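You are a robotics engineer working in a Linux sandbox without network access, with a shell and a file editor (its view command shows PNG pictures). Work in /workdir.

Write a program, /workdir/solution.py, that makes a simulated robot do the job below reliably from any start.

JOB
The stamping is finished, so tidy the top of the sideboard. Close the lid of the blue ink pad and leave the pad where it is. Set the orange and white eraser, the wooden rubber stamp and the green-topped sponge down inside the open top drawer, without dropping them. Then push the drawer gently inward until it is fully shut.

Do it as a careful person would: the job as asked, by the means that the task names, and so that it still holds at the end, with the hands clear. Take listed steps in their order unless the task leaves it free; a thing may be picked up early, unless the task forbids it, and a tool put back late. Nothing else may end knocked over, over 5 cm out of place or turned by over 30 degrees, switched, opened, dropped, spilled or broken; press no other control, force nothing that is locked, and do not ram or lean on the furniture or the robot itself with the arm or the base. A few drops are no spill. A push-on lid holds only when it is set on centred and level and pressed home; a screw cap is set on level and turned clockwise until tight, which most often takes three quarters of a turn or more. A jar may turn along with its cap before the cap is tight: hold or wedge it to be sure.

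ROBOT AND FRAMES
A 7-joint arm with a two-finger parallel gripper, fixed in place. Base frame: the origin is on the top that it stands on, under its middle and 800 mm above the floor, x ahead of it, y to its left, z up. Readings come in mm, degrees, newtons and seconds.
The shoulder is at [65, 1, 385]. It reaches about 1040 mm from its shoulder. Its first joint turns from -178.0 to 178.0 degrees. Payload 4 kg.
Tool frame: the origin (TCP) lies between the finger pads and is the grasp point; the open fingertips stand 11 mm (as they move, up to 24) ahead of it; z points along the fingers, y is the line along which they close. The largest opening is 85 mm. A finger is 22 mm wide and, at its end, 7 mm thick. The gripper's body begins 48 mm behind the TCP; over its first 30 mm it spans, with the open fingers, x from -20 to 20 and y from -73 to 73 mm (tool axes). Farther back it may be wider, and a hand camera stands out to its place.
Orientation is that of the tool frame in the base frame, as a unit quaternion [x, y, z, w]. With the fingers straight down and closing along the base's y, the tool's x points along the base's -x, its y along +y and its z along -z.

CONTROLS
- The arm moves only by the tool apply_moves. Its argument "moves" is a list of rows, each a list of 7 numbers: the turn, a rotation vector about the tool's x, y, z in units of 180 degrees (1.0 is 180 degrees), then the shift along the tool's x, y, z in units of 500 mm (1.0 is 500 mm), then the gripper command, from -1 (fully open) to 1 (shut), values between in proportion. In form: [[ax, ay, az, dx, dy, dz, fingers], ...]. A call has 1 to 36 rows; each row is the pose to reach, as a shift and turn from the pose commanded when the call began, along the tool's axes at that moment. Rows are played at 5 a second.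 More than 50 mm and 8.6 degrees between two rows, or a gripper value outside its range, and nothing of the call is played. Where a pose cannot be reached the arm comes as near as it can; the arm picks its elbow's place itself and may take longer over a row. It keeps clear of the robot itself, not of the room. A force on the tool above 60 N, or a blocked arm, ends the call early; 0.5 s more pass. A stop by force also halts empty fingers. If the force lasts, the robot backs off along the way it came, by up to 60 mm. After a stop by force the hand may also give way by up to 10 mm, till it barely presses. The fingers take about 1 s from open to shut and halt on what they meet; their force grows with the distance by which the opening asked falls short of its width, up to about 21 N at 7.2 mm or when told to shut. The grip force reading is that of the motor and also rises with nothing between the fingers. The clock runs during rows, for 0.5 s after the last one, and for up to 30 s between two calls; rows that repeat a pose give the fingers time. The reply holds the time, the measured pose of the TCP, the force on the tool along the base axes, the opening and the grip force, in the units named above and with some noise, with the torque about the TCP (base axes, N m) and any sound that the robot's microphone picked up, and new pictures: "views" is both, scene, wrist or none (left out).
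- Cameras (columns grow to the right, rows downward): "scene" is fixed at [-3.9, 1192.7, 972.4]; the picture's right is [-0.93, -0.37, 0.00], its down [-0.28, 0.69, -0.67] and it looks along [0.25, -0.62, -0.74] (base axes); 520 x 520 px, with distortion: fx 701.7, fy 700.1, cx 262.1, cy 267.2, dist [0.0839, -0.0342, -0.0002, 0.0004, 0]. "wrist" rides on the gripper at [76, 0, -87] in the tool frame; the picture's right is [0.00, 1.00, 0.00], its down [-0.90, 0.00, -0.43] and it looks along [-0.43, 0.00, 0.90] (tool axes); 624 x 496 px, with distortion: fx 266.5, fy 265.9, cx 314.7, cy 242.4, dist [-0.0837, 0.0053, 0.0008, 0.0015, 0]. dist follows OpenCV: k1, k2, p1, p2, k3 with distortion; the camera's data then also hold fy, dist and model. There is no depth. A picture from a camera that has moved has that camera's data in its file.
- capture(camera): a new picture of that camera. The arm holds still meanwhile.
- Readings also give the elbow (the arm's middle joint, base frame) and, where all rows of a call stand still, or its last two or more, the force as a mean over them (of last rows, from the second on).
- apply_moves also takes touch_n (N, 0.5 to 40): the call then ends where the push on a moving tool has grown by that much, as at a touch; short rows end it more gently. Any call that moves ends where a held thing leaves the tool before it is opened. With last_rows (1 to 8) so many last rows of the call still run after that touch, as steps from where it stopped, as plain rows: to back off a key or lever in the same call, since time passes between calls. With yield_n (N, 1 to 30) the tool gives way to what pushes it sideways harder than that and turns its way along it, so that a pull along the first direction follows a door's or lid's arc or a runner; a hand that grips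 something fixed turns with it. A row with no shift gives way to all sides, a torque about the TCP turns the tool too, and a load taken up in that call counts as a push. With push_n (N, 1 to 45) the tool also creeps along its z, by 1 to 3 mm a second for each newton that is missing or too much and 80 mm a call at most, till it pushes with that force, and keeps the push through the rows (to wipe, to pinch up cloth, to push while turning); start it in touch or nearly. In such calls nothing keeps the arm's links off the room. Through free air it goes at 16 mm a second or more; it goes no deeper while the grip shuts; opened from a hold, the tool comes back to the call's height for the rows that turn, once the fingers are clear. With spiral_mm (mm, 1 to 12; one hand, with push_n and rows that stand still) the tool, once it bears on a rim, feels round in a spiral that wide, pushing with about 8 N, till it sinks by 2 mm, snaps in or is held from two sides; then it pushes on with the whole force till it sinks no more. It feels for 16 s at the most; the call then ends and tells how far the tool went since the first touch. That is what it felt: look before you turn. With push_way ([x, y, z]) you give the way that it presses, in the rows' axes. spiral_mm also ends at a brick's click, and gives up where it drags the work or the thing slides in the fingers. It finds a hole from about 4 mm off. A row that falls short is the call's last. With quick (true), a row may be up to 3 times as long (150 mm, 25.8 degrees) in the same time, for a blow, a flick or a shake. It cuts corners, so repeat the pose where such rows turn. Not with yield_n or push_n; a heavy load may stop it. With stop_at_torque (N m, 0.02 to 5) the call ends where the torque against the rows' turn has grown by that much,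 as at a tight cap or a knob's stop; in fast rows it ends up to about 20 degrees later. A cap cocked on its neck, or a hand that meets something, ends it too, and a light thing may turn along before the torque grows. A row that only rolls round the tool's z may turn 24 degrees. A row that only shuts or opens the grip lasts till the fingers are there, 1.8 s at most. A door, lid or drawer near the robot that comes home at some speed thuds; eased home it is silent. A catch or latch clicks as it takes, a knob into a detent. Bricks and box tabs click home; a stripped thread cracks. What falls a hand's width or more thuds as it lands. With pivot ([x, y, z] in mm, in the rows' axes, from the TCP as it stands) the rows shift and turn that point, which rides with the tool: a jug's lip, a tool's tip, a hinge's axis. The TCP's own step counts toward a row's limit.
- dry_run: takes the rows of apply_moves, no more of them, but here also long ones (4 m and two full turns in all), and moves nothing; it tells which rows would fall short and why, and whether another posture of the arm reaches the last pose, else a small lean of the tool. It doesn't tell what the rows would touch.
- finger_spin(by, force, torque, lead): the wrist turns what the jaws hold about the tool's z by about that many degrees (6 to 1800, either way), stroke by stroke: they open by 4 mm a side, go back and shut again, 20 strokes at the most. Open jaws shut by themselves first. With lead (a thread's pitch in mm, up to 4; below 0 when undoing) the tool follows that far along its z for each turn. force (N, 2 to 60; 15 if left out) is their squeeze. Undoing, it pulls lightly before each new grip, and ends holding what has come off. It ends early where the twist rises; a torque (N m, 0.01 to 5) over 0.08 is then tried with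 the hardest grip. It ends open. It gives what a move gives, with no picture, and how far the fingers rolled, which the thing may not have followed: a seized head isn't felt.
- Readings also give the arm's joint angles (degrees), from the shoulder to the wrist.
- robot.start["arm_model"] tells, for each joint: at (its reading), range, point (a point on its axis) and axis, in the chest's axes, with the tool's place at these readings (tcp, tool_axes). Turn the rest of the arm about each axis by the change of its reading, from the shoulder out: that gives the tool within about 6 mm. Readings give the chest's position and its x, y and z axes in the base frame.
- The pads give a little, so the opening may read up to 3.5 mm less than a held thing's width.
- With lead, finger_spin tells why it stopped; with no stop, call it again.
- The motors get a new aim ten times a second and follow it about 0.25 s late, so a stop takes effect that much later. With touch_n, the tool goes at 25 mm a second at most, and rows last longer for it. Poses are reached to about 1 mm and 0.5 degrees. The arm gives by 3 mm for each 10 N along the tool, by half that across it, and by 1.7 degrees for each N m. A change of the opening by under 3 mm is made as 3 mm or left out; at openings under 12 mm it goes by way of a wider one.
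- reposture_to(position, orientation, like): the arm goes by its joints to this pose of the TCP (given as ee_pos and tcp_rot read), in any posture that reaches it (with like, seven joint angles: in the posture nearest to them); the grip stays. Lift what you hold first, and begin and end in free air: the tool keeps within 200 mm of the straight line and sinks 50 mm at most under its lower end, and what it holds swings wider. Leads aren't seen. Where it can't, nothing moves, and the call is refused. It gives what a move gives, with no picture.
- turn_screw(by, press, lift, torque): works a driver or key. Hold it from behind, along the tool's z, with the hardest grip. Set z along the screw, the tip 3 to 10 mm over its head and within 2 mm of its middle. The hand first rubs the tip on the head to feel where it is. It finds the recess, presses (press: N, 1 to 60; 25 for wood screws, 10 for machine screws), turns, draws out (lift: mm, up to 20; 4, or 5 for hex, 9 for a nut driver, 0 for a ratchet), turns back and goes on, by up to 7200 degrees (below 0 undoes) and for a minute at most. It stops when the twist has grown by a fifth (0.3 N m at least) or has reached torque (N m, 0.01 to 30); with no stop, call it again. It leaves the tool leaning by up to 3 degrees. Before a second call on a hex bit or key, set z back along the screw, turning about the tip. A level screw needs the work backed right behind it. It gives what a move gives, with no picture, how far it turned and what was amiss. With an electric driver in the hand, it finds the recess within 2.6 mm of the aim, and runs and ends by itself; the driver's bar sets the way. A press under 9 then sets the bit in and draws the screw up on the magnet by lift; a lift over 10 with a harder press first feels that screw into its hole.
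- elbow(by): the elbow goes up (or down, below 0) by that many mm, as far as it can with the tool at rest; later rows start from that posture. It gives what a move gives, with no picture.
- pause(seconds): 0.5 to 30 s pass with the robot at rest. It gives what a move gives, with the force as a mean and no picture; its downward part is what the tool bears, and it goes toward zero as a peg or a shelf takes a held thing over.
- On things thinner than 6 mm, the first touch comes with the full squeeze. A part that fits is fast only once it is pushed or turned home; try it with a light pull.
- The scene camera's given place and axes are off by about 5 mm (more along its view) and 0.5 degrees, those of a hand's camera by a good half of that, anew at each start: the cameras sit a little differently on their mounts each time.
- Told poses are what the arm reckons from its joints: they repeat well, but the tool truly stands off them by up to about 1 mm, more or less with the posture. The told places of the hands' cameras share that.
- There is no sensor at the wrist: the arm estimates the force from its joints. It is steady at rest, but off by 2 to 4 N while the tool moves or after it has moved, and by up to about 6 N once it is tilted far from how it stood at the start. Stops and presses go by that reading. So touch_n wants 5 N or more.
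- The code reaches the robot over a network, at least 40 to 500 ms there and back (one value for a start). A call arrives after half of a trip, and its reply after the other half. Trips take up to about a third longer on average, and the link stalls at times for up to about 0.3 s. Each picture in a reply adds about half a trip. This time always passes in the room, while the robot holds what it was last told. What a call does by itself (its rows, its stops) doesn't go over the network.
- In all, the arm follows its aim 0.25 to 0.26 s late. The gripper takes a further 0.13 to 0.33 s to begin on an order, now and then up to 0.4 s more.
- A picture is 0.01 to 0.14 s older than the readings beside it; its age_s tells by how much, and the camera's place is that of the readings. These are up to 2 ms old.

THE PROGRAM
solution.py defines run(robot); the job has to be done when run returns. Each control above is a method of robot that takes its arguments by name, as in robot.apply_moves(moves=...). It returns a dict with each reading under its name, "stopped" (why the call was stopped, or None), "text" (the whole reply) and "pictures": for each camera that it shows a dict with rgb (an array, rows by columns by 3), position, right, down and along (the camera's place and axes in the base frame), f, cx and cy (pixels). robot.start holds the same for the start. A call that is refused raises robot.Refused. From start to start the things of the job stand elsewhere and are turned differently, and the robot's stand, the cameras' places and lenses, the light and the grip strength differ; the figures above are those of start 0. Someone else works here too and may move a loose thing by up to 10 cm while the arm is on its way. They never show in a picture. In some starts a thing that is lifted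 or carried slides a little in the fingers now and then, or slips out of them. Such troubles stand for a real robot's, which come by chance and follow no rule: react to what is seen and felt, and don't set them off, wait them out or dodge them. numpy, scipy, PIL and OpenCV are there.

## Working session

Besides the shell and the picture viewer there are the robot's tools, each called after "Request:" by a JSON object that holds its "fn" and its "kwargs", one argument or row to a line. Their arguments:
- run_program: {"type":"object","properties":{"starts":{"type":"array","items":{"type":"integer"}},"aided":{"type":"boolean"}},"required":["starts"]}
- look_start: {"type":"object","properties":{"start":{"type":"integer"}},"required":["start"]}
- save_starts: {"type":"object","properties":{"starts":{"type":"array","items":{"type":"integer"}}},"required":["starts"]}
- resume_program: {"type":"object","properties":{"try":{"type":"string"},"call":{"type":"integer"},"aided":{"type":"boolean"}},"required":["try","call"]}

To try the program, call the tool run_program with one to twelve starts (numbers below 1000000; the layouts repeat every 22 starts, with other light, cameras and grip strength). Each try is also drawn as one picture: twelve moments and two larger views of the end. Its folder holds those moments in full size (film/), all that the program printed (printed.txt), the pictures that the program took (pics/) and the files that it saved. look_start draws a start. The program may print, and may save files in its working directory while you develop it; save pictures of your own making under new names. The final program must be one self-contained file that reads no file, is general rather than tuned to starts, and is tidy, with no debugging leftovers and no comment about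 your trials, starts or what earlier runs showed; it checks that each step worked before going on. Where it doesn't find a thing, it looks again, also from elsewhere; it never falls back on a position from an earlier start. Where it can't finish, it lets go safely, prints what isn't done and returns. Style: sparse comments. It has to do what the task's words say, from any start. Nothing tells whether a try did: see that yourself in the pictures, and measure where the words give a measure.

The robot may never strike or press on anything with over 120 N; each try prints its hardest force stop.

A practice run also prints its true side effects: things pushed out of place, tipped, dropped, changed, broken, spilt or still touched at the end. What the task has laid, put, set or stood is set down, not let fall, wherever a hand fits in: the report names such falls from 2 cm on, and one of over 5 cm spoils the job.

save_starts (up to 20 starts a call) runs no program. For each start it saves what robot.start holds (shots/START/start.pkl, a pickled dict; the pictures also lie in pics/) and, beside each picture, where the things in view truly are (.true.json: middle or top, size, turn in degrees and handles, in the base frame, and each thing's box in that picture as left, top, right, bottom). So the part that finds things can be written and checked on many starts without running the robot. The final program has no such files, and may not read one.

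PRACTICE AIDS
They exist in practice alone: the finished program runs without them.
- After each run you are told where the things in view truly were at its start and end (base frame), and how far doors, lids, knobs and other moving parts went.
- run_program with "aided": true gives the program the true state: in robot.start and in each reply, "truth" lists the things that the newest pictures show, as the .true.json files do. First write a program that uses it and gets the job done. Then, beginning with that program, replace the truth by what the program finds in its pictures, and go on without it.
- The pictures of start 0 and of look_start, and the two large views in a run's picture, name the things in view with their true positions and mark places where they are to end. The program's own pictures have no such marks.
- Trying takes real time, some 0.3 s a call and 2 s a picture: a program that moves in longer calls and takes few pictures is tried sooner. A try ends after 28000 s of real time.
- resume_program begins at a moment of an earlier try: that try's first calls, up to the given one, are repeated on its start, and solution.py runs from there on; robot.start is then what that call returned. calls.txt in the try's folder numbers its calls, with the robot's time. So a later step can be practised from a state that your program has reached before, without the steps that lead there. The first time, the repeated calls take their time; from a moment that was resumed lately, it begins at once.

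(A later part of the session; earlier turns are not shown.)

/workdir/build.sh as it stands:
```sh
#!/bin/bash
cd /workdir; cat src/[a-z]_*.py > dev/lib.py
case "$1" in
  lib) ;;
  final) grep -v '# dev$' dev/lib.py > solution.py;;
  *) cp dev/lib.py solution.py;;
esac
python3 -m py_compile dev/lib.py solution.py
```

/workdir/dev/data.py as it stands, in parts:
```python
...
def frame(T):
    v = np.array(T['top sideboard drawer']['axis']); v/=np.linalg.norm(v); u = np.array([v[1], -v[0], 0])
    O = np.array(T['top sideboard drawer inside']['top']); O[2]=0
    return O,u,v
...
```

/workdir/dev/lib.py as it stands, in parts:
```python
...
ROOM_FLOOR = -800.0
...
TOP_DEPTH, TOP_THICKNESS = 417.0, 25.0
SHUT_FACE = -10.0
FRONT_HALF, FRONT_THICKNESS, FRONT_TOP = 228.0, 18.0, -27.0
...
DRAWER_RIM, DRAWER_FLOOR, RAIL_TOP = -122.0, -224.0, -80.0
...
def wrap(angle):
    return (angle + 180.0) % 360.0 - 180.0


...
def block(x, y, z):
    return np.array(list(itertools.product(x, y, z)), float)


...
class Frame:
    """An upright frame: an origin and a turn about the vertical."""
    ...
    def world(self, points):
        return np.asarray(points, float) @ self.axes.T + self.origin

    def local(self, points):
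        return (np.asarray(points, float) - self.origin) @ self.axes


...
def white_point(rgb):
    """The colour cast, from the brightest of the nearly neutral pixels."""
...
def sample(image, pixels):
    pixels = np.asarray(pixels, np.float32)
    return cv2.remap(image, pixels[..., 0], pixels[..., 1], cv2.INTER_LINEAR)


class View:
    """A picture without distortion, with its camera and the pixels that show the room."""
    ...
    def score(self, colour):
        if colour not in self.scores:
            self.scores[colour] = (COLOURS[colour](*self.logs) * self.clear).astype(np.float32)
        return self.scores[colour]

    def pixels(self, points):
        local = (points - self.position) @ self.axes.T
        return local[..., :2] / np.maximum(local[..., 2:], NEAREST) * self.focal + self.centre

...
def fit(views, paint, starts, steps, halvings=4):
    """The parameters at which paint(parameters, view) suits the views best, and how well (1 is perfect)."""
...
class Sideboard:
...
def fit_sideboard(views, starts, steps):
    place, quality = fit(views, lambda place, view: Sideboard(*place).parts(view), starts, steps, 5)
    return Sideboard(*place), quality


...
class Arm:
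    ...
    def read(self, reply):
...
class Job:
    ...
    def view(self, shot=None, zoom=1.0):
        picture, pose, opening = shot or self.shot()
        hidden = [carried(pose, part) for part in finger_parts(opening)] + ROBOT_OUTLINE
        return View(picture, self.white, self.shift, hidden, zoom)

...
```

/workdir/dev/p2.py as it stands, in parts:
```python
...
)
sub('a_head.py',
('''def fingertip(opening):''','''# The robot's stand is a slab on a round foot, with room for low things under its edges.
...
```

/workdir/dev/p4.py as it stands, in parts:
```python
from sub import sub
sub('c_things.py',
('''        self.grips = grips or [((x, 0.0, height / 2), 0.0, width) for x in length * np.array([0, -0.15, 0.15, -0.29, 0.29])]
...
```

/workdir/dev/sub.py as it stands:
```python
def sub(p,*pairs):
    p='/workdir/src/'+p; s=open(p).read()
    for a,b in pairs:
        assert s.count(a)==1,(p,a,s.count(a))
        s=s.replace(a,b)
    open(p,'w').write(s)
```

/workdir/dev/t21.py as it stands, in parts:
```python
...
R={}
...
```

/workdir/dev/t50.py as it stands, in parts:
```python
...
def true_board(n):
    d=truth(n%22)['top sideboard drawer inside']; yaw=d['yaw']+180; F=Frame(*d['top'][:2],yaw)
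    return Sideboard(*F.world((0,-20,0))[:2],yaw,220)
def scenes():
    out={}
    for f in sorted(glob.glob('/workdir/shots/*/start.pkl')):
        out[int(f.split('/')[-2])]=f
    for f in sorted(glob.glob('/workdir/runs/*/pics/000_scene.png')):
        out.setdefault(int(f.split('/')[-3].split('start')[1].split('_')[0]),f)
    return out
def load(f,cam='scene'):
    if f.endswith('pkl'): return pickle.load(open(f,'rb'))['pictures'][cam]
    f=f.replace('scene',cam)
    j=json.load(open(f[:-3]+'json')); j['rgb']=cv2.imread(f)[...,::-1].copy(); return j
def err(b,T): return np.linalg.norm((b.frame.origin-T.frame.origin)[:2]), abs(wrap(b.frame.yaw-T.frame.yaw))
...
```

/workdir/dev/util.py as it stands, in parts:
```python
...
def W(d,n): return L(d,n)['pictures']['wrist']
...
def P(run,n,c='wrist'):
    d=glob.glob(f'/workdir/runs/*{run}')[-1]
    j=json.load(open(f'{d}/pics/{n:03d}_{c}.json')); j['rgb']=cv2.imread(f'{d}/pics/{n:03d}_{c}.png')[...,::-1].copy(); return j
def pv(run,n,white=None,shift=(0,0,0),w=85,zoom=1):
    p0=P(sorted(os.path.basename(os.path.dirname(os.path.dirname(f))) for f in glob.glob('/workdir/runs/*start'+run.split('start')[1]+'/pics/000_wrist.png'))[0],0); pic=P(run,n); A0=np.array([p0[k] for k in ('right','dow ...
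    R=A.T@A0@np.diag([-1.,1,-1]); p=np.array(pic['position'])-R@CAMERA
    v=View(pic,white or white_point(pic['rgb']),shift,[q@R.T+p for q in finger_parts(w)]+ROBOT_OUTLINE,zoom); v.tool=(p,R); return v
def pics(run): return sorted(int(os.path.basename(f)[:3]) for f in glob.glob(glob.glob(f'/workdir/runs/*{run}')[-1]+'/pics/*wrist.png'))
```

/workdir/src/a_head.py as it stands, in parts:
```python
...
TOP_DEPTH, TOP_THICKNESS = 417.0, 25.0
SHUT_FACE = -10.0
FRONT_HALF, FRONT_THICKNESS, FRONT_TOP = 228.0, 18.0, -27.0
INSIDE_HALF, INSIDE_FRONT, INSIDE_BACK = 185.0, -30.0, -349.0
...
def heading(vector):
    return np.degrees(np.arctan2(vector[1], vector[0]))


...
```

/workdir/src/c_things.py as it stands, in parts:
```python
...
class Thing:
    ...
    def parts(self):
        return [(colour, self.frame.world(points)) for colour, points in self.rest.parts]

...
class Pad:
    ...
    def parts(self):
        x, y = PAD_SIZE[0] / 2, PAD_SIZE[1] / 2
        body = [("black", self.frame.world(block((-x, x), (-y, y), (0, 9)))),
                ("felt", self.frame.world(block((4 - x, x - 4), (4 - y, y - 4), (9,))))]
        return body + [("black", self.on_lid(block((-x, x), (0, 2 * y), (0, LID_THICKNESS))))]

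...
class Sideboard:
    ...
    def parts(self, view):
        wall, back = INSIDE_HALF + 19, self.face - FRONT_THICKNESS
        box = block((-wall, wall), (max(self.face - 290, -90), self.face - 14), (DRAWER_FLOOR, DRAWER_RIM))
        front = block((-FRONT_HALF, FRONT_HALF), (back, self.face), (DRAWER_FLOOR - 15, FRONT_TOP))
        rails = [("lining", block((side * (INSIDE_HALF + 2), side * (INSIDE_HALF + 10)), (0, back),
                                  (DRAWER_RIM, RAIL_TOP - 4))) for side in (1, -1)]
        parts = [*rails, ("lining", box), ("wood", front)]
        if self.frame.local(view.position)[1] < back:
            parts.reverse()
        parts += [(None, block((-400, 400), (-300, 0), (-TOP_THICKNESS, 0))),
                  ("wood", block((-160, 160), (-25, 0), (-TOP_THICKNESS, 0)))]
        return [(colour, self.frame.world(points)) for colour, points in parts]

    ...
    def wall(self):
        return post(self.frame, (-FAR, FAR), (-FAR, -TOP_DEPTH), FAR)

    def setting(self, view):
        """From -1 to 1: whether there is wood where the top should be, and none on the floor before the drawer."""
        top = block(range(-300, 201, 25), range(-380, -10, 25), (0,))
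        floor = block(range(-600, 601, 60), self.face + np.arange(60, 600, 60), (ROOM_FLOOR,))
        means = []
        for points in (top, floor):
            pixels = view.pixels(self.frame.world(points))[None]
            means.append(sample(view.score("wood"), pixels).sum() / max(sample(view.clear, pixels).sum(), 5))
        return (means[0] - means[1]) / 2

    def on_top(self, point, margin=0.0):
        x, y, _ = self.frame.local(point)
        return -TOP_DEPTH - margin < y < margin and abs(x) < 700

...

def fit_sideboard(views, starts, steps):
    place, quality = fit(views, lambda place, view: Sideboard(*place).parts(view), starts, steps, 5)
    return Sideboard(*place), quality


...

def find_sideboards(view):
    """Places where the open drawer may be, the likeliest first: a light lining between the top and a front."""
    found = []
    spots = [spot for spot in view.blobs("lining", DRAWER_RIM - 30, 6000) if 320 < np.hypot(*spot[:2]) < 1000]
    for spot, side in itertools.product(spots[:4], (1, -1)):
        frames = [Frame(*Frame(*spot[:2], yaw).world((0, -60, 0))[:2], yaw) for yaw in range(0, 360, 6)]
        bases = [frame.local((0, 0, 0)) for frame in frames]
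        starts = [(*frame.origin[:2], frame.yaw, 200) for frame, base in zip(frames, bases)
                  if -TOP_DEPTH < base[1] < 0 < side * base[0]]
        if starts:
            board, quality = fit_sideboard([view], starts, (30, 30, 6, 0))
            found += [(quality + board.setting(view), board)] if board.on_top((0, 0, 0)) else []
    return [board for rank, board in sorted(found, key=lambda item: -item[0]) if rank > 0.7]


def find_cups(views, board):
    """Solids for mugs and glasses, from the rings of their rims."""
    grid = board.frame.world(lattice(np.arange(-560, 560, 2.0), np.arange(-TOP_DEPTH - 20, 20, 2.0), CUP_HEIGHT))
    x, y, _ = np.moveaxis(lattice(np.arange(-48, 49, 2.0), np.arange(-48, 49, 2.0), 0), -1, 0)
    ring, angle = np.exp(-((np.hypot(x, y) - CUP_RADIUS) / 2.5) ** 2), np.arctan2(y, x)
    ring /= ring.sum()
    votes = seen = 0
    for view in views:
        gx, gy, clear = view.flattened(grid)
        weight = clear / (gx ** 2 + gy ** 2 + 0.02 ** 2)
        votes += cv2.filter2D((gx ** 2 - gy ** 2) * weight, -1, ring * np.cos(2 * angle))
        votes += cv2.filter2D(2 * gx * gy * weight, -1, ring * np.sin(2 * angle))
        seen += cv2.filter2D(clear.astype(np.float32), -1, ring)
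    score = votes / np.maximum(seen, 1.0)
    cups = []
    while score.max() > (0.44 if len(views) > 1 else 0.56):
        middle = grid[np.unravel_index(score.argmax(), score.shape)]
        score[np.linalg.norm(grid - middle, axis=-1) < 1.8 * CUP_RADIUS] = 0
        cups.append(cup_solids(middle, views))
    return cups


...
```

View /workdir/view/a.png

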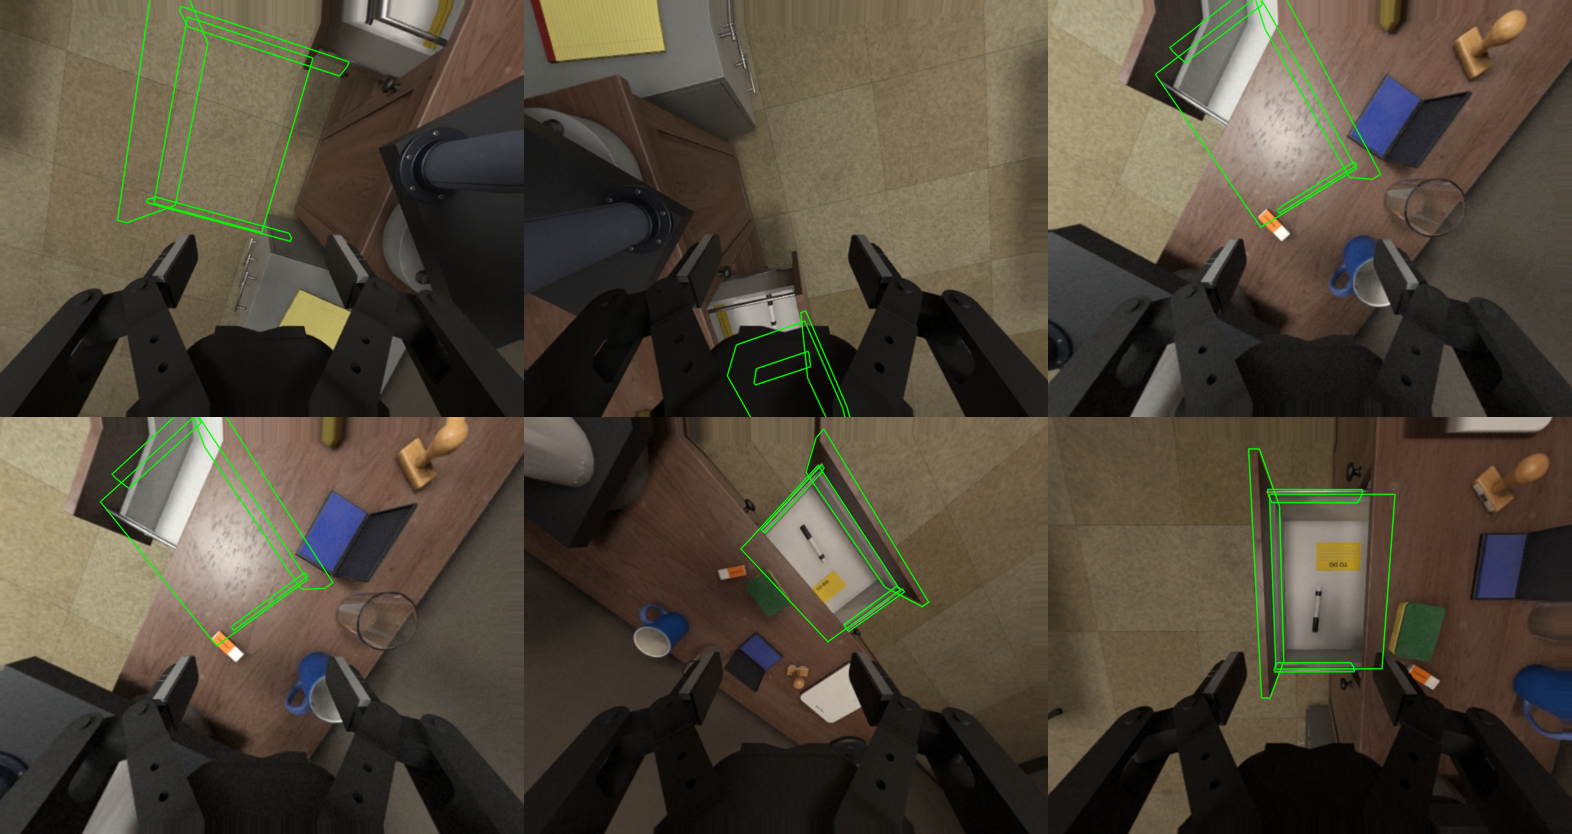

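```bash
cd /workdir/dev; cat > t54.py <<'E'
from t50 import *
import time
def cues(face):
    span=np.arange(-150,151,50)
    wood=[block(range(-300,301,75),range(-380,-20,80),(0,)), block(span,(-15,),(0,)), block(span*1.3,(face-FRONT_THICKNESS/2,),(FRONT_TOP-8,FRONT_TOP-50))]
    bare=[block(span,np.linspace(40,face-70,3),(RAIL_TOP,)), block(range(-600,601,200),face+np.arange(100,600,150),(ROOM_FLOOR,)), block(span*2,(-TOP_DEPTH,),(60,150))]
    return [(1,p) for p in wood]+[(-1,p) for p in bare]
def setting(view,frame,face,shifts=((0,0,0),)):
    out=[]
    for sign,pts in cues(face):
        px=view.pixels(frame.world(pts+np.asarray(shifts)[:,None]))
        out.append(sign*sample(view.score('wood'),px).sum(axis=1)/np.maximum(sample(view.clear,px).sum(axis=1),len(pts)/2))
    return np.array(out).T
def search(view,K=3,W=np.array([1,1,1,2,1,1])):
    shifts=block(np.r_[-900:-299:30,300:901:30],range(60,TOP:=int(TOP_DEPTH)-50,25),(0,))
    found=[]
    for yaw in range(0,360,5):
        F=Frame(0,0,yaw); s=setting(view,F,200,shifts)@W/W.sum(); k=s.argmax()
        found.append((s[k],Sideboard(*F.world(shifts[k])[:2],yaw,210)))
    found.sort(key=lambda f:-f[0]); out=[]
    for s,b in found:
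        if all(np.linalg.norm(b.frame.origin-o.frame.origin)>150 or abs(wrap(b.frame.yaw-o.frame.yaw))>30 for _,o in out): out.append((s,b))
    return out[:K]
if __name__=='__main__':
    S=scenes(); B=[]; t=time.time(); R=[]
    for n,f in sorted(S.items(),key=lambda x:(x[0]%22,x[0])):
        p=load(f); v=View(p,white_point(p['rgb']),zoom=.5); T=true_board(n); B.append(T.frame.local((0,0,0))[:2])
        c=search(v); e=[err(b,T) for _,b in c]; R.append((*e[0],c[0][0],c[1][0]))
        if e[0][0]>70 or e[0][1]>7 or c[0][0]-c[1][0]<.08: print(n,n%22,[(round(s,2),round(a),round(y)) for (s,_),(a,y) in zip(c,e)],setting(v,T.frame,210)[0].round(1),flush=True)
    print(np.min(B,0),np.max(B,0),np.abs(B).min(0),(time.time()-t)/len(S)); print(np.percentile(R,[0,5,50,95,100],axis=0).round(2))
E
python t54.py
```

```text
2 2 [(np.float64(0.72), 110, 0), (np.float64(0.57), 359, 35), (np.float64(0.44), 352, 40)] [0.4 0.7 0.9 1.  0.4 0.1]
156 2 [(np.float64(0.67), 43, 10), (np.float64(0.55), 64, 25), (np.float64(0.31), 449, 70)] [ 0.4  1.   0.9  0.6 -0.   0.5]
70 4 [(np.float64(0.61), 190, 0), (np.float64(0.61), 31, 5), (np.float64(0.48), 423, 40)] [ 0.2  1.   0.5  0.9 -0.   0.3]
114 4 [(np.float64(0.64), 91, 5), (np.float64(0.56), 422, 30), (np.float64(0.51), 300, 30)] [0.4 1.  0.4 1.  0.1 0.3]
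5 5 [(np.float64(0.6), 12, 0), (np.float64(0.56), 462, 15), (np.float64(0.43), 306, 15)] [ 0.4  0.4  0.9  1.  -0.   0.1]
115 5 [(np.float64(0.71), 160, 0), (np.float64(0.44), 414, 35), (np.float64(0.42), 201, 130)] [0.4 0.4 0.9 1.  0.5 0.3]
137 5 [(np.float64(0.6), 12, 0), (np.float64(0.54), 452, 15), (np.float64(0.49), 339, 20)] [0.5 0.4 0.5 1.  0.1 0.2]
116 6 [(np.float64(0.73), 100, 0), (np.float64(0.55), 278, 10), (np.float64(0.5), 245, 150)] [0.4 1.  0.9 1.  0.4 0.3]
226 6 [(np.float64(0.66), 80, 0), (np.float64(0.49), 492, 30), (np.float64(0.43), 288, 25)] [ 0.6  1.   1.   1.  -0.   0.3]
73 7 [(np.float64(0.6), 101, 5), (np.float64(0.48), 440, 15), (np.float64(0.43), 308, 20)] [ 0.3  0.7  0.8  1.  -0.   0. ]
8675 7 [(np.float64(0.62), 13, 0), (np.float64(0.57), 213, 5), (np.float64(0.49), 447, 25)] [ 0.4  0.7 -0.1  1.   0.1  0.3]
8 8 [(np.float64(0.71), 13, 0), (np.float64(0.63), 161, 5), (np.float64(0.49), 407, 35)] [0.5 1.  1.  1.  0.1 0.3]
9 9 [(np.float64(0.68), 71, 5), (np.float64(0.53), 343, 20), (np.float64(0.51), 45, 30)] [ 0.3  1.   1.   1.  -0.   0.5]
119 9 [(np.float64(0.59), 20, 0), (np.float64(0.57), 417, 35), (np.float64(0.37), 236, 165)] [0.5 1.  0.3 1.  0.1 0.2]
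32 10 [(np.float64(0.7), 21, 0), (np.float64(0.63), 183, 5), (np.float64(0.59), 139, 5)] [0.5 1.  0.6 1.  0.4 0.2]
142 10 [(np.float64(0.72), 147, 5), (np.float64(0.5), 215, 150), (np.float64(0.36), 308, 25)] [ 0.3  1.  -0.1  1.   0.3  0.5]
121 11 [(np.float64(0.67), 177, 5), (np.float64(0.5), 19, 15), (np.float64(0.43), 229, 150)] [0.3 1.  0.3 1.  0.3 0.3]
232 12 [(np.float64(0.71), 100, 0), (np.float64(0.41), 376, 25), (np.float64(0.41), 283, 155)] [0.5 1.  0.8 1.  0.5 0.2]
58 14 [(np.float64(0.69), 100, 0), (np.float64(0.47), 263, 145), (np.float64(0.45), 387, 30)] [0.3 1.  1.  1.  0.1 0.4]
15 15 [(np.float64(0.62), 231, 5), (np.float64(0.55), 158, 5), (np.float64(0.48), 266, 65)] [ 0.6  0.7 -0.3  1.   0.4  0.2]
37 15 [(np.float64(0.65), 111, 0), (np.float64(0.54), 412, 35), (np.float64(0.48), 149, 135)] [ 0.4  1.   0.5  0.8 -0.   0.3]
193 17 [(np.float64(0.76), 100, 0), (np.float64(0.51), 276, 10), (np.float64(0.41), 222, 155)] [0.4 1.  0.9 1.  0.4 0.5]
21 21 [(np.float64(0.71), 13, 0), (np.float64(0.63), 161, 5), (np.float64(0.47), 407, 35)] [0.5 1.  1.  1.  0.3 0.2]
131 21 [(np.float64(0.73), 154, 5), (np.float64(0.48), 333, 155), (np.float64(0.44), 86, 20)] [0.2 1.  1.  1.  0.1 0.3]
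241 21 [(np.float64(0.69), 110, 0), (np.float64(0.51), 447, 25), (np.float64(0.46), 357, 25)] [0.3 1.  1.  1.  0.1 0.3]
[-550.12907576 -177.98989873] [-499.9244943 -127.       ] [499.9244943 127.       ] 0.4882814955890627
[[  4.18   0.     0.59   0.3 ]
 [ 12.32   0.     0.62   0.38]
 [ 21.37   0.     0.69   0.49]
 [110.5    5.     0.75   0.59]
 [230.51  10.     0.79   0.66]]
```

```bash
cd /workdir/dev; cat > t55.py <<'E'
from t50 import *
import time
def cues(face,col):
    span=np.linspace(-170,170,7)
    return [("wood",1,block(range(-300,301,75),range(-380,-20,80),(0,))), ("wood",1,block(span,(-15,),(0,))),
            ("wood",1,block(span*1.2,(face-FRONT_THICKNESS/2,),(FRONT_TOP-8,FRONT_TOP-50))),
            ("wood",-1,block(span,np.linspace(30,face-70,3),(DRAWER_RIM,))), (col,1,block(span,np.linspace(30,face-70,3),(DRAWER_RIM,))),
            ("wood",-1,block(range(-600,601,200),face+np.arange(100,600,150),(ROOM_FLOOR,))), ("wood",-1,block(span*2,(-TOP_DEPTH,),(60,150)))]
def setting(view,frame,face,shifts=((0,0,0),),col='white'):
    out=[]
    for c,sign,pts in cues(face,col):
        px=view.pixels(frame.world(pts+np.asarray(shifts)[:,None]))
        out.append(sign*sample(view.score(c),px).sum(axis=1)/np.maximum(sample(view.clear,px).sum(axis=1),len(pts)/2))
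    return np.array(out).T
def search(view,K=3,col='white',polish=False):
    shifts=block(np.r_[-900:-299:30,300:901:30],range(60,int(TOP_DEPTH)-50,25),(0,))
    found=[]
    for yaw in range(0,360,5):
        F=Frame(0,0,yaw); s=setting(view,F,200,shifts,col).mean(axis=1); k=s.argmax()
        found.append((s[k],Sideboard(*F.world(shifts[k])[:2],yaw,210)))
    found.sort(key=lambda f:-f[0]); out=[]
    for s,b in found:
        if all(np.linalg.norm(b.frame.origin-o.frame.origin)>150 or abs(wrap(b.frame.yaw-o.frame.yaw))>30 for _,o in out): out.append((s,b))
    out=out[:K]
    if polish: out=[(s,fit_sideboard([view],[b.place],(20,10,3,0))[0]) for s,b in out]
    return out
if __name__=='__main__':
    S=scenes(); V={}
    for n,f in sorted(S.items(),key=lambda x:(x[0]%22,x[0])):
        p=load(f); V[n]=View(p,white_point(p['rgb']),zoom=.5)
    for col,pol in (('white',False),('lining',False)):
      R=[]; print(col,pol)
      for n,v in V.items():
        T=true_board(n); c=search(v,3,col,pol); e=[err(b,T) for _,b in c]; R.append((*e[0],c[0][0],c[1][0]))
        if e[0][0]>70 or e[0][1]>7: print(n,n%22,[(round(float(s),2),round(a),round(y)) for (s,_),(a,y) in zip(c,e)],setting(v,T.frame,210,col=col)[0].round(1),flush=True)
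      print(np.percentile(R,[0,5,50,95,100],axis=0).round(2))
E
python t55.py
```

```text
white False
154 0 [(0.49, 14, 10), (0.36, 206, 10), (0.27, 478, 170)] [ 0.4  1.   0.9  0.3  0.1 -0.   0.4]
2 2 [(0.72, 110, 0), (0.47, 389, 35), (0.45, 329, 175)] [0.4 1.  0.9 1.  0.8 0.4 0.3]
24 2 [(0.63, 43, 10), (0.42, 46, 30), (0.39, 190, 120)] [0.4 0.7 0.8 0.7 0.7 0.2 0.3]
134 2 [(0.51, 56, 25), (0.43, 43, 10), (0.31, 61, 150)] [ 0.4  0.9  1.   0.3  0.1 -0.   0.3]
156 2 [(0.49, 49, 20), (0.35, 140, 15), (0.33, 484, 180)] [ 0.4  1.   0.9  0.3  0.1 -0.   0.5]
70 4 [(0.55, 82, 0), (0.42, 310, 25), (0.36, 141, 125)] [ 0.2  1.   0.4  0.4  0.2 -0.   0.3]
136 4 [(0.64, 89, 5), (0.46, 421, 35), (0.45, 338, 160)] [ 0.4  1.  -0.6  1.   0.8  0.6  0.5]
224 4 [(0.7, 80, 0), (0.51, 450, 25), (0.47, 383, 175)] [0.4 1.  0.8 1.  0.6 0.4 0.1]
115 5 [(0.69, 70, 0), (0.58, 233, 5), (0.44, 418, 30)] [0.4 0.4 0.9 1.  0.8 0.5 0.3]
6 6 [(0.52, 38, 10), (0.51, 386, 30), (0.35, 188, 115)] [ 0.3  1.   1.   0.3  0.2 -0.   0.1]
116 6 [(0.72, 100, 0), (0.46, 289, 15), (0.44, 239, 155)] [0.4 1.  0.9 1.  0.8 0.4 0.4]
138 6 [(0.66, 100, 0), (0.36, 293, 20), (0.36, 266, 165)] [0.4 1.  0.1 1.  0.8 0.4 0.3]
8675 7 [(0.58, 100, 0), (0.44, 354, 155), (0.4, 468, 30)] [ 0.4  0.8 -0.1  1.   0.6  0.1  0.3]
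140 8 [(0.74, 71, 0), (0.41, 294, 15), (0.4, 436, 35)] [0.4 1.  1.  1.  0.7 0.4 0.2]
9 9 [(0.53, 375, 25), (0.51, 72, 0), (0.39, 222, 135)] [ 0.3  1.   1.   0.2  0.2 -0.   0.4]
119 9 [(0.57, 72, 0), (0.46, 424, 35), (0.45, 398, 180)] [0.5 1.  0.3 1.  0.7 0.1 0.1]
142 10 [(0.68, 177, 5), (0.48, 218, 155), (0.36, 61, 35)] [ 0.3  1.  -0.1  1.   0.9  0.3  0.4]
33 11 [(0.73, 71, 0), (0.41, 411, 35), (0.38, 294, 15)] [0.4 1.  1.  1.  0.6 0.4 0.4]
121 11 [(0.64, 88, 5), (0.45, 247, 15), (0.39, 217, 160)] [0.3 1.  0.2 1.  0.8 0.3 0.4]
144 12 [(0.72, 94, 5), (0.47, 206, 10), (0.29, 114, 110)] [ 0.6  1.   1.   1.   0.8 -0.   0.5]
232 12 [(0.69, 100, 0), (0.44, 367, 20), (0.39, 261, 160)] [0.5 1.  0.8 1.  0.7 0.5 0.3]
15 15 [(0.57, 171, 5), (0.42, 412, 25), (0.36, 331, 160)] [ 0.6  1.  -0.3  1.   0.6  0.4  0.1]
235 15 [(0.65, 141, 0), (0.47, 412, 35), (0.47, 309, 160)] [0.4 1.  1.  1.  0.7 0.1 0.4]
16 16 [(0.63, 70, 0), (0.26, 131, 40), (0.24, 219, 15)] [0.5 0.7 1.  0.9 0.5 0.1 0.5]
170 16 [(0.49, 45, 15), (0.35, 231, 145), (0.28, 1186, 90)] [ 0.4  1.   1.   0.3  0.2 -0.   0.5]
39 17 [(0.61, 81, 5), (0.41, 346, 30), (0.39, 438, 175)] [ 0.4  1.   0.6  0.4  0.2 -0.   0.4]
193 17 [(0.75, 100, 0), (0.43, 284, 15), (0.37, 350, 170)] [0.4 1.  0.9 1.  0.7 0.4 0.4]
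62 18 [(0.63, 237, 5), (0.61, 34, 0), (0.39, 240, 130)] [ 0.6  0.4  0.1  1.   0.7 -0.   0.3]
128 18 [(0.54, 73, 5), (0.52, 391, 35), (0.41, 474, 30)] [ 0.5  1.   0.8  0.3  0.1 -0.   0.5]
172 18 [(0.64, 79, 5), (0.51, 398, 180), (0.44, 417, 35)] [0.4 1.  0.2 1.  0.8 0.6 0.3]
20 20 [(0.48, 500, 175), (0.47, 59, 5), (0.44, 174, 140)] [ 0.6  0.4  1.   0.3  0.1 -0.   0.5]
[[2.2200e+00 0.0000e+00 4.6000e-01 2.6000e-01]
 [1.0730e+01 0.0000e+00 4.9000e-01 3.1000e-01]
 [2.1540e+01 0.0000e+00 6.2000e-01 4.2000e-01]
 [1.0438e+02 1.0000e+01 7.4000e-01 5.3000e-01]
 [4.9955e+02 1.7500e+02 7.8000e-01 6.4000e-01]]
lining False
154 0 [(0.51, 14, 10), (0.28, 169, 45), (0.26, 59, 155)] [ 0.4  1.   0.9  0.3  0.1 -0.   0.4]
1 1 [(0.48, 42, 15), (0.38, 67, 150), (0.35, 176, 10)] [ 0.6  0.7  1.   0.3  0.3 -0.   0.3]
2 2 [(0.71, 110, 0), (0.38, 359, 35), (0.35, 183, 165)] [0.4 1.  0.9 1.  1.  0.4 0.3]
134 2 [(0.54, 56, 25), (0.45, 43, 10), (0.3, 61, 150)] [ 0.4  0.9  1.   0.3  0.1 -0.   0.3]
156 2 [(0.52, 49, 20), (0.34, 110, 15), (0.33, 484, 180)] [ 0.4  1.   0.9  0.3  0.2 -0.   0.5]
136 4 [(0.62, 119, 5), (0.45, 421, 35), (0.45, 338, 160)] [ 0.4  1.  -0.6  1.   1.   0.6  0.5]
115 5 [(0.67, 70, 0), (0.43, 328, 170), (0.42, 418, 30)] [0.4 0.4 0.9 1.  0.9 0.5 0.3]
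6 6 [(0.55, 6, 10), (0.44, 405, 30), (0.34, 200, 120)] [ 0.3  1.   1.   0.3  0.3 -0.   0.1]
138 6 [(0.65, 100, 0), (0.36, 266, 165), (0.35, 383, 175)] [0.4 1.  0.1 1.  1.  0.4 0.3]
8675 7 [(0.6, 140, 0), (0.54, 88, 5), (0.44, 354, 155)] [ 0.4  0.8 -0.1  1.   0.8  0.1  0.3]
140 8 [(0.74, 71, 0), (0.39, 436, 35), (0.36, 392, 175)] [0.4 1.  1.  1.  0.6 0.4 0.2]
9 9 [(0.56, 72, 0), (0.43, 375, 25), (0.39, 86, 35)] [ 0.3  1.   1.   0.2  0.3 -0.   0.4]
142 10 [(0.67, 117, 5), (0.47, 218, 155), (0.4, 276, 15)] [ 0.3  1.  -0.1  1.   0.9  0.3  0.4]
121 11 [(0.63, 88, 5), (0.42, 247, 15), (0.39, 217, 160)] [0.3 1.  0.2 1.  1.  0.3 0.4]
144 12 [(0.72, 94, 5), (0.31, 114, 110), (0.29, 215, 150)] [ 0.6  1.   1.   1.   1.  -0.   0.5]
232 12 [(0.69, 70, 0), (0.35, 367, 20), (0.29, 261, 160)] [0.5 1.  0.8 1.  0.7 0.5 0.3]
58 14 [(0.67, 130, 0), (0.45, 333, 160), (0.44, 418, 35)] [0.3 1.  1.  1.  0.8 0.1 0.2]
15 15 [(0.56, 187, 5), (0.54, 57, 5), (0.42, 412, 25)] [ 0.6  1.  -0.3  1.   0.9  0.4  0.1]
235 15 [(0.7, 141, 0), (0.47, 412, 35), (0.47, 309, 160)] [0.4 1.  1.  1.  1.  0.1 0.4]
16 16 [(0.66, 70, 0), (0.27, 153, 40), (0.19, 727, 100)] [0.5 0.7 1.  0.9 0.8 0.1 0.5]
170 16 [(0.53, 45, 15), (0.31, 231, 145), (0.28, 1186, 90)] [ 0.4  1.   1.   0.3  0.2 -0.   0.5]
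[[  2.22   0.     0.48   0.27]
 [ 11.52   0.     0.51   0.31]
 [ 21.54   0.     0.64   0.41]
 [104.34   5.     0.75   0.53]
 [187.07  25.     0.78   0.61]]
```

```bash
cd /workdir/dev; cp -r ../src src_035; python - <<'E'
from sub import sub
sub('c_things.py',("self.face - 14), (DRAWER_FLOOR, DRAWER_RIM))","self.face - 14), (DRAWER_RIM,))"))
E
cd ..; ./build.sh lib; cd dev; cat > t56.py <<'E'
from t55 import *
S=scenes(); R=[]; R0=[]
for n,f in sorted(S.items(),key=lambda x:(x[0]%22,x[0])):
    p=load(f); v=View(p,white_point(p['rgb']),zoom=.5); T=true_board(n)
    c=search(v,3,'lining'); c=[(s,*fit_sideboard([v],[b.place],(30,30,6,0))) for s,b in c]
    e=[err(b,T) for _,b,q in c]; R.append((*e[0],c[0][0],c[1][0],c[0][2],c[1][2]))
    if e[0][0]>50 or e[0][1]>5: print(n,n%22,[(round(float(s),2),round(q,2),round(a),round(y)) for (s,_,q),(a,y) in zip(c,e)],flush=True)
    bs=find_sideboards(v); e=[err(b,T) for b in bs]
    if not e or e[0][0]>50 or e[0][1]>5: print('   old',n,[(round(a),round(y)) for a,y in e],flush=True)
np.set_printoptions(suppress=True); print(np.percentile(R,[0,5,50,95,100],axis=0).round(2))
E
time python t56.py
```

```text
   old 66 [(59, 0)]
   old 112 []
   old 3 [(18, 6), (19, 4)]
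   old 135 [(16, 6), (241, 146), (232, 151)]
   old 6 [(424, 33), (21, 1)]
   old 116 [(56, 0)]
   old 227 []
8675 7 [(0.6, 0.6, 137, 2), (0.54, 0.57, 82, 0), (0.44, 0.48, 270, 125)]
142 10 [(0.67, 0.72, 68, 2), (0.47, 0.5, 209, 167), (0.4, 0.51, 196, 1)]
121 11 [(0.63, 0.7, 66, 2), (0.42, 0.7, 27, 2), (0.39, 0.42, 202, 164)]
58 14 [(0.67, 0.73, 118, 1), (0.45, 0.55, 295, 151), (0.44, 0.62, 420, 34)]
15 15 [(0.56, 0.83, 58, 2), (0.54, 0.83, 21, 1), (0.42, 0.64, 417, 23)]
235 15 [(0.7, 0.88, 101, 2), (0.47, 0.64, 427, 28), (0.47, 0.58, 332, 150)]
   old 39 [(328, 34)]
[[  1.03   0.     0.48   0.27   0.46  -0.1 ]
 [  3.61   0.     0.51   0.31   0.53   0.15]
 [ 13.46   0.75   0.64   0.41   0.69   0.58]
 [ 46.27   2.25   0.75   0.53   0.87   0.78]
 [137.25   3.     0.78   0.61   0.91   0.89]]
real	2m41.904s
user	2m33.330s
sys	0m0.796s
```

```bash
cd /workdir/dev; python - <<'E'
from sub import sub
import re
s=open('../src/c_things.py').read()
old_setting=s[s.index('    def setting(self, view):'):s.index('    def on_top(self, point')]
new_setting='''    def signs(self, view, shifts=((0, 0, 0),)):
        """For each shift, scores from -1 to 1 for the top, its edge, the front, the opening, the floor and the wall."""
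        span = np.linspace(-170, 170, 7)
        opening = block(span, np.linspace(30, self.face - 70, 3), (DRAWER_RIM,))
        wood, lining = view.score("wood"), view.score("lining")
        signs = [(wood, block(range(-300, 301, 75), range(-380, -20, 80), (0,))), (wood, block(span, (-15,), (0,))),
                 (wood, block(1.2 * span, (self.face - FRONT_THICKNESS / 2,), (FRONT_TOP - 8, FRONT_TOP - 50))),
                 (-wood, opening), (lining, opening),
                 (-wood, block(range(-600, 601, 200), self.face + np.arange(100, 600, 150), (ROOM_FLOOR,))),
                 (-wood, block(2 * span, (-TOP_DEPTH,), (60, 150)))]
        means = []
        for score, points in signs:
            pixels = view.pixels(self.frame.world(points + np.asarray(shifts)[:, None]))
            seen = np.maximum(sample(view.clear, pixels).sum(axis=1), len(points) / 2)
            means.append(sample(score, pixels).sum(axis=1) / seen)
        return np.transpose(means)

'''
old_find=s[s.index('def find_sideboards(view):'):s.index('def find_cups(')]
new_find='''def find_sideboards(view):
    """Distinct places where the open drawer may be, the likeliest first. The robot stands on the same top."""
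    shifts = block(np.r_[-900:-299:30, 300:901:30], np.arange(60, TOP_DEPTH - 50, 25), (0,))
    ranked = []
    for yaw in range(0, 360, 5):
        board = Sideboard(0, 0, yaw, USUAL_PULL)
        scores = board.signs(view, shifts).mean(axis=1)
        ranked.append((scores.max(), *board.frame.world(shifts[scores.argmax()])[:2], yaw))
    found = []
    for score, x, y, yaw in sorted(ranked, reverse=True):
        if score > 0.4 and all(np.hypot(x - a, y - b) > 150 or abs(wrap(yaw - c)) > 30 for a, b, c in found):
            found.append((x, y, yaw))
    return [fit_sideboard([view], [(*place, USUAL_PULL)], (30, 30, 6, 0))[0] for place in found[:3]]


'''
sub('c_things.py',(old_setting,new_setting),(old_find,new_find))
sub('a_head.py',("SHUT_FACE = -10.0\n","SHUT_FACE, USUAL_PULL = -10.0, 210.0\n"))
E
cd ..; ./build.sh lib; cd dev; cat > t57.py <<'E'
from t50 import *
np.set_printoptions(suppress=True,linewidth=200)
G=[];Bd=[]; rng=np.random.default_rng(0)
for d in sorted(glob.glob('/workdir/runs/0[1-9]*_start*')):
    run=os.path.basename(d); n=int(run.split('start')[1])
    if int(run[:3])<14 or not os.path.exists(d+'/pics/000_scene.png'): continue
    ks=pics(run)[:5]
    if len(ks)<5: continue
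    T=true_board(n)
    for j,k in enumerate(ks):
        if j in (2,4) and n!=227: continue
        v=pv(run,k,zoom=.7); p,R=v.tool; loc=T.frame.local(p)
        if j==1 and np.linalg.norm(loc[:2]-(0,90))<250:
            r=Frame(*T.frame.world((rng.choice([-150,150]),rng.uniform(-30,30),0))[:2],T.frame.yaw+rng.uniform(-5,5)); starts=[(*r.world((x,0,0))[:2],r.yaw,210) for x in (0,-80,80)]
            b,q=fit_sideboard([v],starts,(20,20,4,20)); G.append([q,b.face,*err(b,T),*b.signs(v)[0]])
            if G[-1][2]>20: print(run,np.round(G[-1],2))
        else:
            # a false candidate right under the camera
            yaw=heading(R[:,0])+rng.choice([0,180]); F=Frame(*p[:2],yaw); r=Frame(*F.world((60*(1 if abs(wrap(yaw-heading(R[:,0])))<1 else -1),-90,0))[:2],yaw)
            starts=[(*r.world((x,0,0))[:2],r.yaw,210) for x in (0,-80,80)]
            b,q=fit_sideboard([v],starts,(20,20,4,20)); row=[q,b.face,*err(b,T),*b.signs(v)[0]]
            if row[2]>30 or row[3]>5:
                Bd.append(row)
                if q>.5 and min(row[4:9])>-.1: print('false',run,k,np.round(row,2),b.on_top((0,0,0)))
print(len(G),len(Bd)); print(np.percentile(G,[0,5,50,95,100],axis=0).round(2))
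E
time python t57.py
```

```text
false 014_start116 0 [  0.65 248.75 222.72 151.25  -0.09   0.75   0.92   0.5    0.75  -0.4    0.  ] False
014_start119 [  0.7  211.25  44.55   0.13   0.38   1.     0.57   0.98   0.86   0.53   0.  ]
017_start121 [  0.66 210.    20.53   0.03   0.71   1.     0.54   1.     0.84   0.89   0.  ]
false 017_start123 0 [  0.62 265.    55.91   0.49   0.13   1.     0.97   0.97   0.75   1.     0.  ] True
017_start130 [  0.52 212.5   55.1    0.89   0.57   0.67   0.27   0.99   0.41   0.98   0.  ]
false 020_start132 0 [  0.83 367.5  297.62  26.25   0.04   0.17   0.     0.9    0.81   0.5    0.  ] True
false 020_start134 31 [  0.79 280.   548.99   0.14   0.23   0.47   0.16   0.86   0.86   0.41   0.  ] False
false 020_start138 0 [  0.65 220.   232.05 148.99   0.09   0.78   0.78   0.57   0.82  -0.19   0.  ] False
020_start138 [  0.72 210.    47.47   0.35   0.56   1.     0.64   1.     0.83   0.55   0.  ]
false 020_start139 0 [  0.64 208.75 105.42   0.25   0.59   1.     0.75   1.     0.67   0.59   0.24] True
020_start142 [  0.62 210.62  42.17   0.3    0.63   1.     0.38   0.98   0.68   0.97   0.  ]
021_start2017 [  0.7  209.38  32.06   0.07   0.74   1.     0.42   0.97   0.97   0.98   0.  ]
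021_start8675 [  0.65 211.88  50.69   0.24   0.52   0.71   0.39   0.98   0.63   0.51   0.  ]
025_start124 [  0.66 208.75  21.28   0.03   0.51   1.04   0.5    0.99   0.99   1.     0.  ]
false 033_start156 52 [  0.79 275.   535.61   0.24   0.07   0.57   0.71   0.86   0.86   0.2    0.  ] False
false 034_start206 0 [  0.74 211.25  85.05   2.     0.53   1.     0.74   1.     0.78   0.6    0.41] True
034_start206 [  0.68 210.    28.58   0.04   0.64   1.     0.39   1.     0.87   1.     0.  ]
false 035_start226 0 [  0.64 265.   212.1  144.01   0.11   0.58   0.8    0.51   0.74  -0.06   0.  ] False
035_start226 [  0.71 206.25  20.6    0.06   0.8    1.     0.46   0.98   0.63   0.93   0.  ]Traceback (most recent call last):
  File "/workdir/dev/t57.py", line 12, in <module>
    v=pv(run,k,zoom=.7); p,R=v.tool; loc=T.frame.local(p)
  File "/workdir/dev/util.py", line 27, in pv
    p0=P(sorted(os.path.basename(os.path.dirname(os.path.dirname(f))) for f in glob.glob('/workdir/runs/*start'+run.split('start')[1]+'/pics/000_wrist.png'))[0],0); pic=P(run,n); A0=np.array([p0[k] for k in ('right','down','along')]); A=np.array([pic[k] for k in ('right','down','along')])
                                                                                                                                                                         ~^^^^^^^
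  File "/workdir/dev/util.py", line 25, in P
    j=json.load(open(f'{d}/pics/{n:03d}_{c}.json')); j['rgb']=cv2.imread(f'{d}/pics/{n:03d}_{c}.png')[...,::-1].copy(); return j
                ~~~~^^^^^^^^^^^^^^^^^^^^^^^^^^^^^^
FileNotFoundError: [Errno 2] No such file or directory: '/workdir/runs/035_start227/pics/100_wrist.json'

real	0m44.049s
user	0m40.565s
sys	0m0.925s
```

```bash
cd /workdir/dev; python - <<'E'
from sub import sub
s=open('../src/c_things.py').read()
old=s[s.index('def fit_sideboard('):s.index('def find_sideboards(view):')]
new='''def fit_sideboard(view, board):
    """Fits along the sideboard's own axes, with the top's edge and the drawer's front apart."""
    def moved(x, y, yaw, front):
        return Sideboard(*board.frame.world((x, y, 0))[:2], board.frame.yaw + yaw, board.face - SHUT_FACE + front - y)

    starts = [(x, 0, 0, 0) for x in (0, -25, 25, -70, 70, -130, 130)]
    change, quality = fit([view], lambda change, view: moved(*change).parts(view), starts, (10, 8, 2, 8), 5)
    return moved(*change), quality


'''
sub('c_things.py',(old,new),("fit_sideboard([view], [(*place, USUAL_PULL)], (30, 30, 6, 0))[0]","fit_sideboard(view, Sideboard(*place, USUAL_PULL))[0]"))
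sub('../dev/util.py',("def pics(run): return sorted(int(os.path.basename(f)[:3])","def pics(run): return sorted(int(os.path.basename(f).split('_')[0])"))
E
cd ..; ./build.sh lib; cd dev; cat > t56.py <<'E'
from t50 import *
import time
S=scenes(); R=[]; t=time.time()
for n,f in sorted(S.items(),key=lambda x:(x[0]%22,x[0])):
    p=load(f); v=View(p,white_point(p['rgb']),zoom=.5); T=true_board(n)
    c=find_sideboards(v); e=[err(b,T) for b in c]; R.append((*e[0],c[0].face,len(c)))
    if e[0][0]>50 or e[0][1]>5: print(n,n%22,[(round(b.face),round(a),round(y)) for b,(a,y) in zip(c,e)],flush=True)
np.set_printoptions(suppress=True); print(np.percentile(R,[0,5,50,95,100],axis=0).round(2),(time.time()-t)/len(S))
E
cat > t57.py <<'E'
from t50 import *
np.set_printoptions(suppress=True,linewidth=200)
G=[];Bd=[]; rng=np.random.default_rng(0)
for d in sorted(glob.glob('/workdir/runs/0[1-9]*_start*')):
    run=os.path.basename(d); n=int(run.split('start')[1])
    if int(run[:3])<14 or not os.path.exists(d+'/pics/000_scene.png'): continue
    ks=pics(run)[:5]
    if len(ks)<5: continue
    T=true_board(n)
    for j,k in enumerate(ks):
        if j in (2,4) and n!=227: continue
        v=pv(run,k,zoom=.7); p,R=v.tool; loc=T.frame.local(p)
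        if j==1 and np.linalg.norm(loc[:2]-(0,90))<250:
            r=Sideboard(*T.frame.world((rng.uniform(-150,150),rng.uniform(-30,30),0))[:2],T.frame.yaw+rng.uniform(-5,5),rng.uniform(170,260))
            b,q=fit_sideboard(v,r); G.append([q,b.face,*err(b,T),*b.signs(v)[0]])
            if G[-1][2]>20: print(run,np.round(G[-1],2))
        else:
            yaw=heading(R[:,0])+rng.choice([0,180]); F=Frame(*p[:2],yaw); r=Sideboard(*F.world((60*(1 if abs(wrap(yaw-heading(R[:,0])))<1 else -1),-90,0))[:2],yaw,210)
            b,q=fit_sideboard(v,r); row=[q,b.face,*err(b,T),*b.signs(v)[0]]
            if row[2]>30 or row[3]>5:
                Bd.append(row)
                if q>.5 and min(row[4:9])>0 or n==227: print('false',run,k,np.round(row,2),b.on_top((0,0,0)),np.round(err(b,r)))
print(len(G),len(Bd)); print(np.percentile(G,[0,5,50,95,100],axis=0).round(2))
E
(python t56.py > /tmp/t56.txt &) ; time python t57.py; sleep 100; cat /tmp/t56.txt
```

```text
false 017_start121 0 [  0.64 211.5  129.02   1.06   0.78   1.07   0.65   1.     0.67   0.65   0.34] True [49. 44.]
false 017_start123 25 [  0.74 276.25 539.39   1.71   0.11   0.57   0.06   0.86   0.86   0.3    0.  ] False [372.   1.]
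false 020_start134 31 [  0.77 276.   544.84   1.73   0.26   0.57   0.21   0.86   0.86   0.4    0.  ] False [375.   1.]
false 022_start76 0 [  0.83 211.    90.31   0.74   0.69   0.87   0.68   0.97   1.     0.54   0.22] True [142.  44.]
false 033_start168 66 [  0.76 284.   536.46   2.77   0.08   0.57   0.36   0.86   0.86   0.34   0.  ] False [363.   3.]
false 034_start200 52 [  0.77 284.5  547.46   1.73   0.12   0.57   0.23   0.86   0.86   0.35   0.  ] False [373.   2.]
false 035_start227 0 [  0.26 136.5   82.88  32.25   0.52   0.45  -0.67   0.83   0.82   0.85   0.14] True [314.  13.]
false 035_start227 16 [  0.56 418.   773.05 160.2   -0.47  -0.63   0.34   0.82   0.82  -0.12   0.  ] False [219.   2.]
false 035_start227 26 [  0.51 251.   578.72 165.29  -0.76  -0.68  -0.12   0.94   0.94   0.05   0.  ] False [77.  2.]
false 035_start227 95 [  0.83 174.25 161.24 179.99  -1.     0.76   0.71   0.99   0.87  -0.54   0.  ] False [102.   2.]
80 155
[[  0.66 205.95   0.13   0.     0.32   0.6    0.34   0.95   0.76   0.4    0.  ]
 [  0.7  206.89   1.02   0.02   0.4    0.67   0.38   0.98   0.81   0.45   0.  ]
 [  0.74 210.07   3.33   0.17   0.53   1.     0.53   0.99   0.86   0.99   0.  ]
 [  0.79 213.71   7.37   0.43   0.8    1.     0.66   1.     0.89   1.     0.  ]
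 [  0.8  216.21  12.76   0.62   0.83   1.02   0.72   1.     0.91   1.02   0.5 ]]
134 2 [(275, 80, 0), (220, 43, 0)]
[[  1.11   0.   204.25   1.  ]
 [  3.86   0.   208.25   1.  ]
 [ 13.59   0.5  212.5    2.  ]
 [ 35.75   1.52 223.05   3.  ]
 [ 80.42   3.   275.     3.  ]] 0.9933471536277828
real	1m52.904s
user	1m39.082s
sys	0m0.484s
```

```bash
cd /workdir/dev; cat > t58.py <<'E'
from t50 import *
np.set_printoptions(suppress=True,linewidth=200); A=[]
for d in sorted(glob.glob('/workdir/runs/0[1-9]*_start*')):
    run=os.path.basename(d); n=int(run.split('start')[1])
    if int(run[:3])<14 or not os.path.exists(d+'/pics/000_scene.png') or n in (227,135,70): continue
    ks=pics(run)[:5]
    if len(ks)<5: continue
    w=np.array([white_point(P(run,k)['rgb']) for k in ks]); A.append(np.r_[w[1],w[0]-w[1],w[2]-w[1],w[3]-w[1],np.array(white_point(P(run,0,'scene')['rgb']))-w[1]])
print(np.percentile(A,[0,5,25,50,75,95,100],axis=0).round(2))
E
python t58.py
```

```text
[[-0.04 -0.02 -0.01 -0.   -0.   -0.   -0.    0.   -0.08 -0.05]
 [-0.02 -0.01  0.    0.   -0.   -0.    0.    0.01 -0.04 -0.02]
 [ 0.    0.02  0.    0.   -0.   -0.    0.    0.01 -0.02 -0.  ]
 [ 0.02  0.04  0.    0.01  0.    0.    0.    0.01  0.    0.01]
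 [ 0.03  0.07  0.01  0.02  0.    0.    0.    0.02  0.02  0.02]
 [ 0.07  0.09  0.06  0.03  0.    0.    0.01  0.02  0.05  0.04]
 [ 0.11  0.12  0.08  0.17  0.    0.01  0.01  0.02  0.1   0.07]]
```

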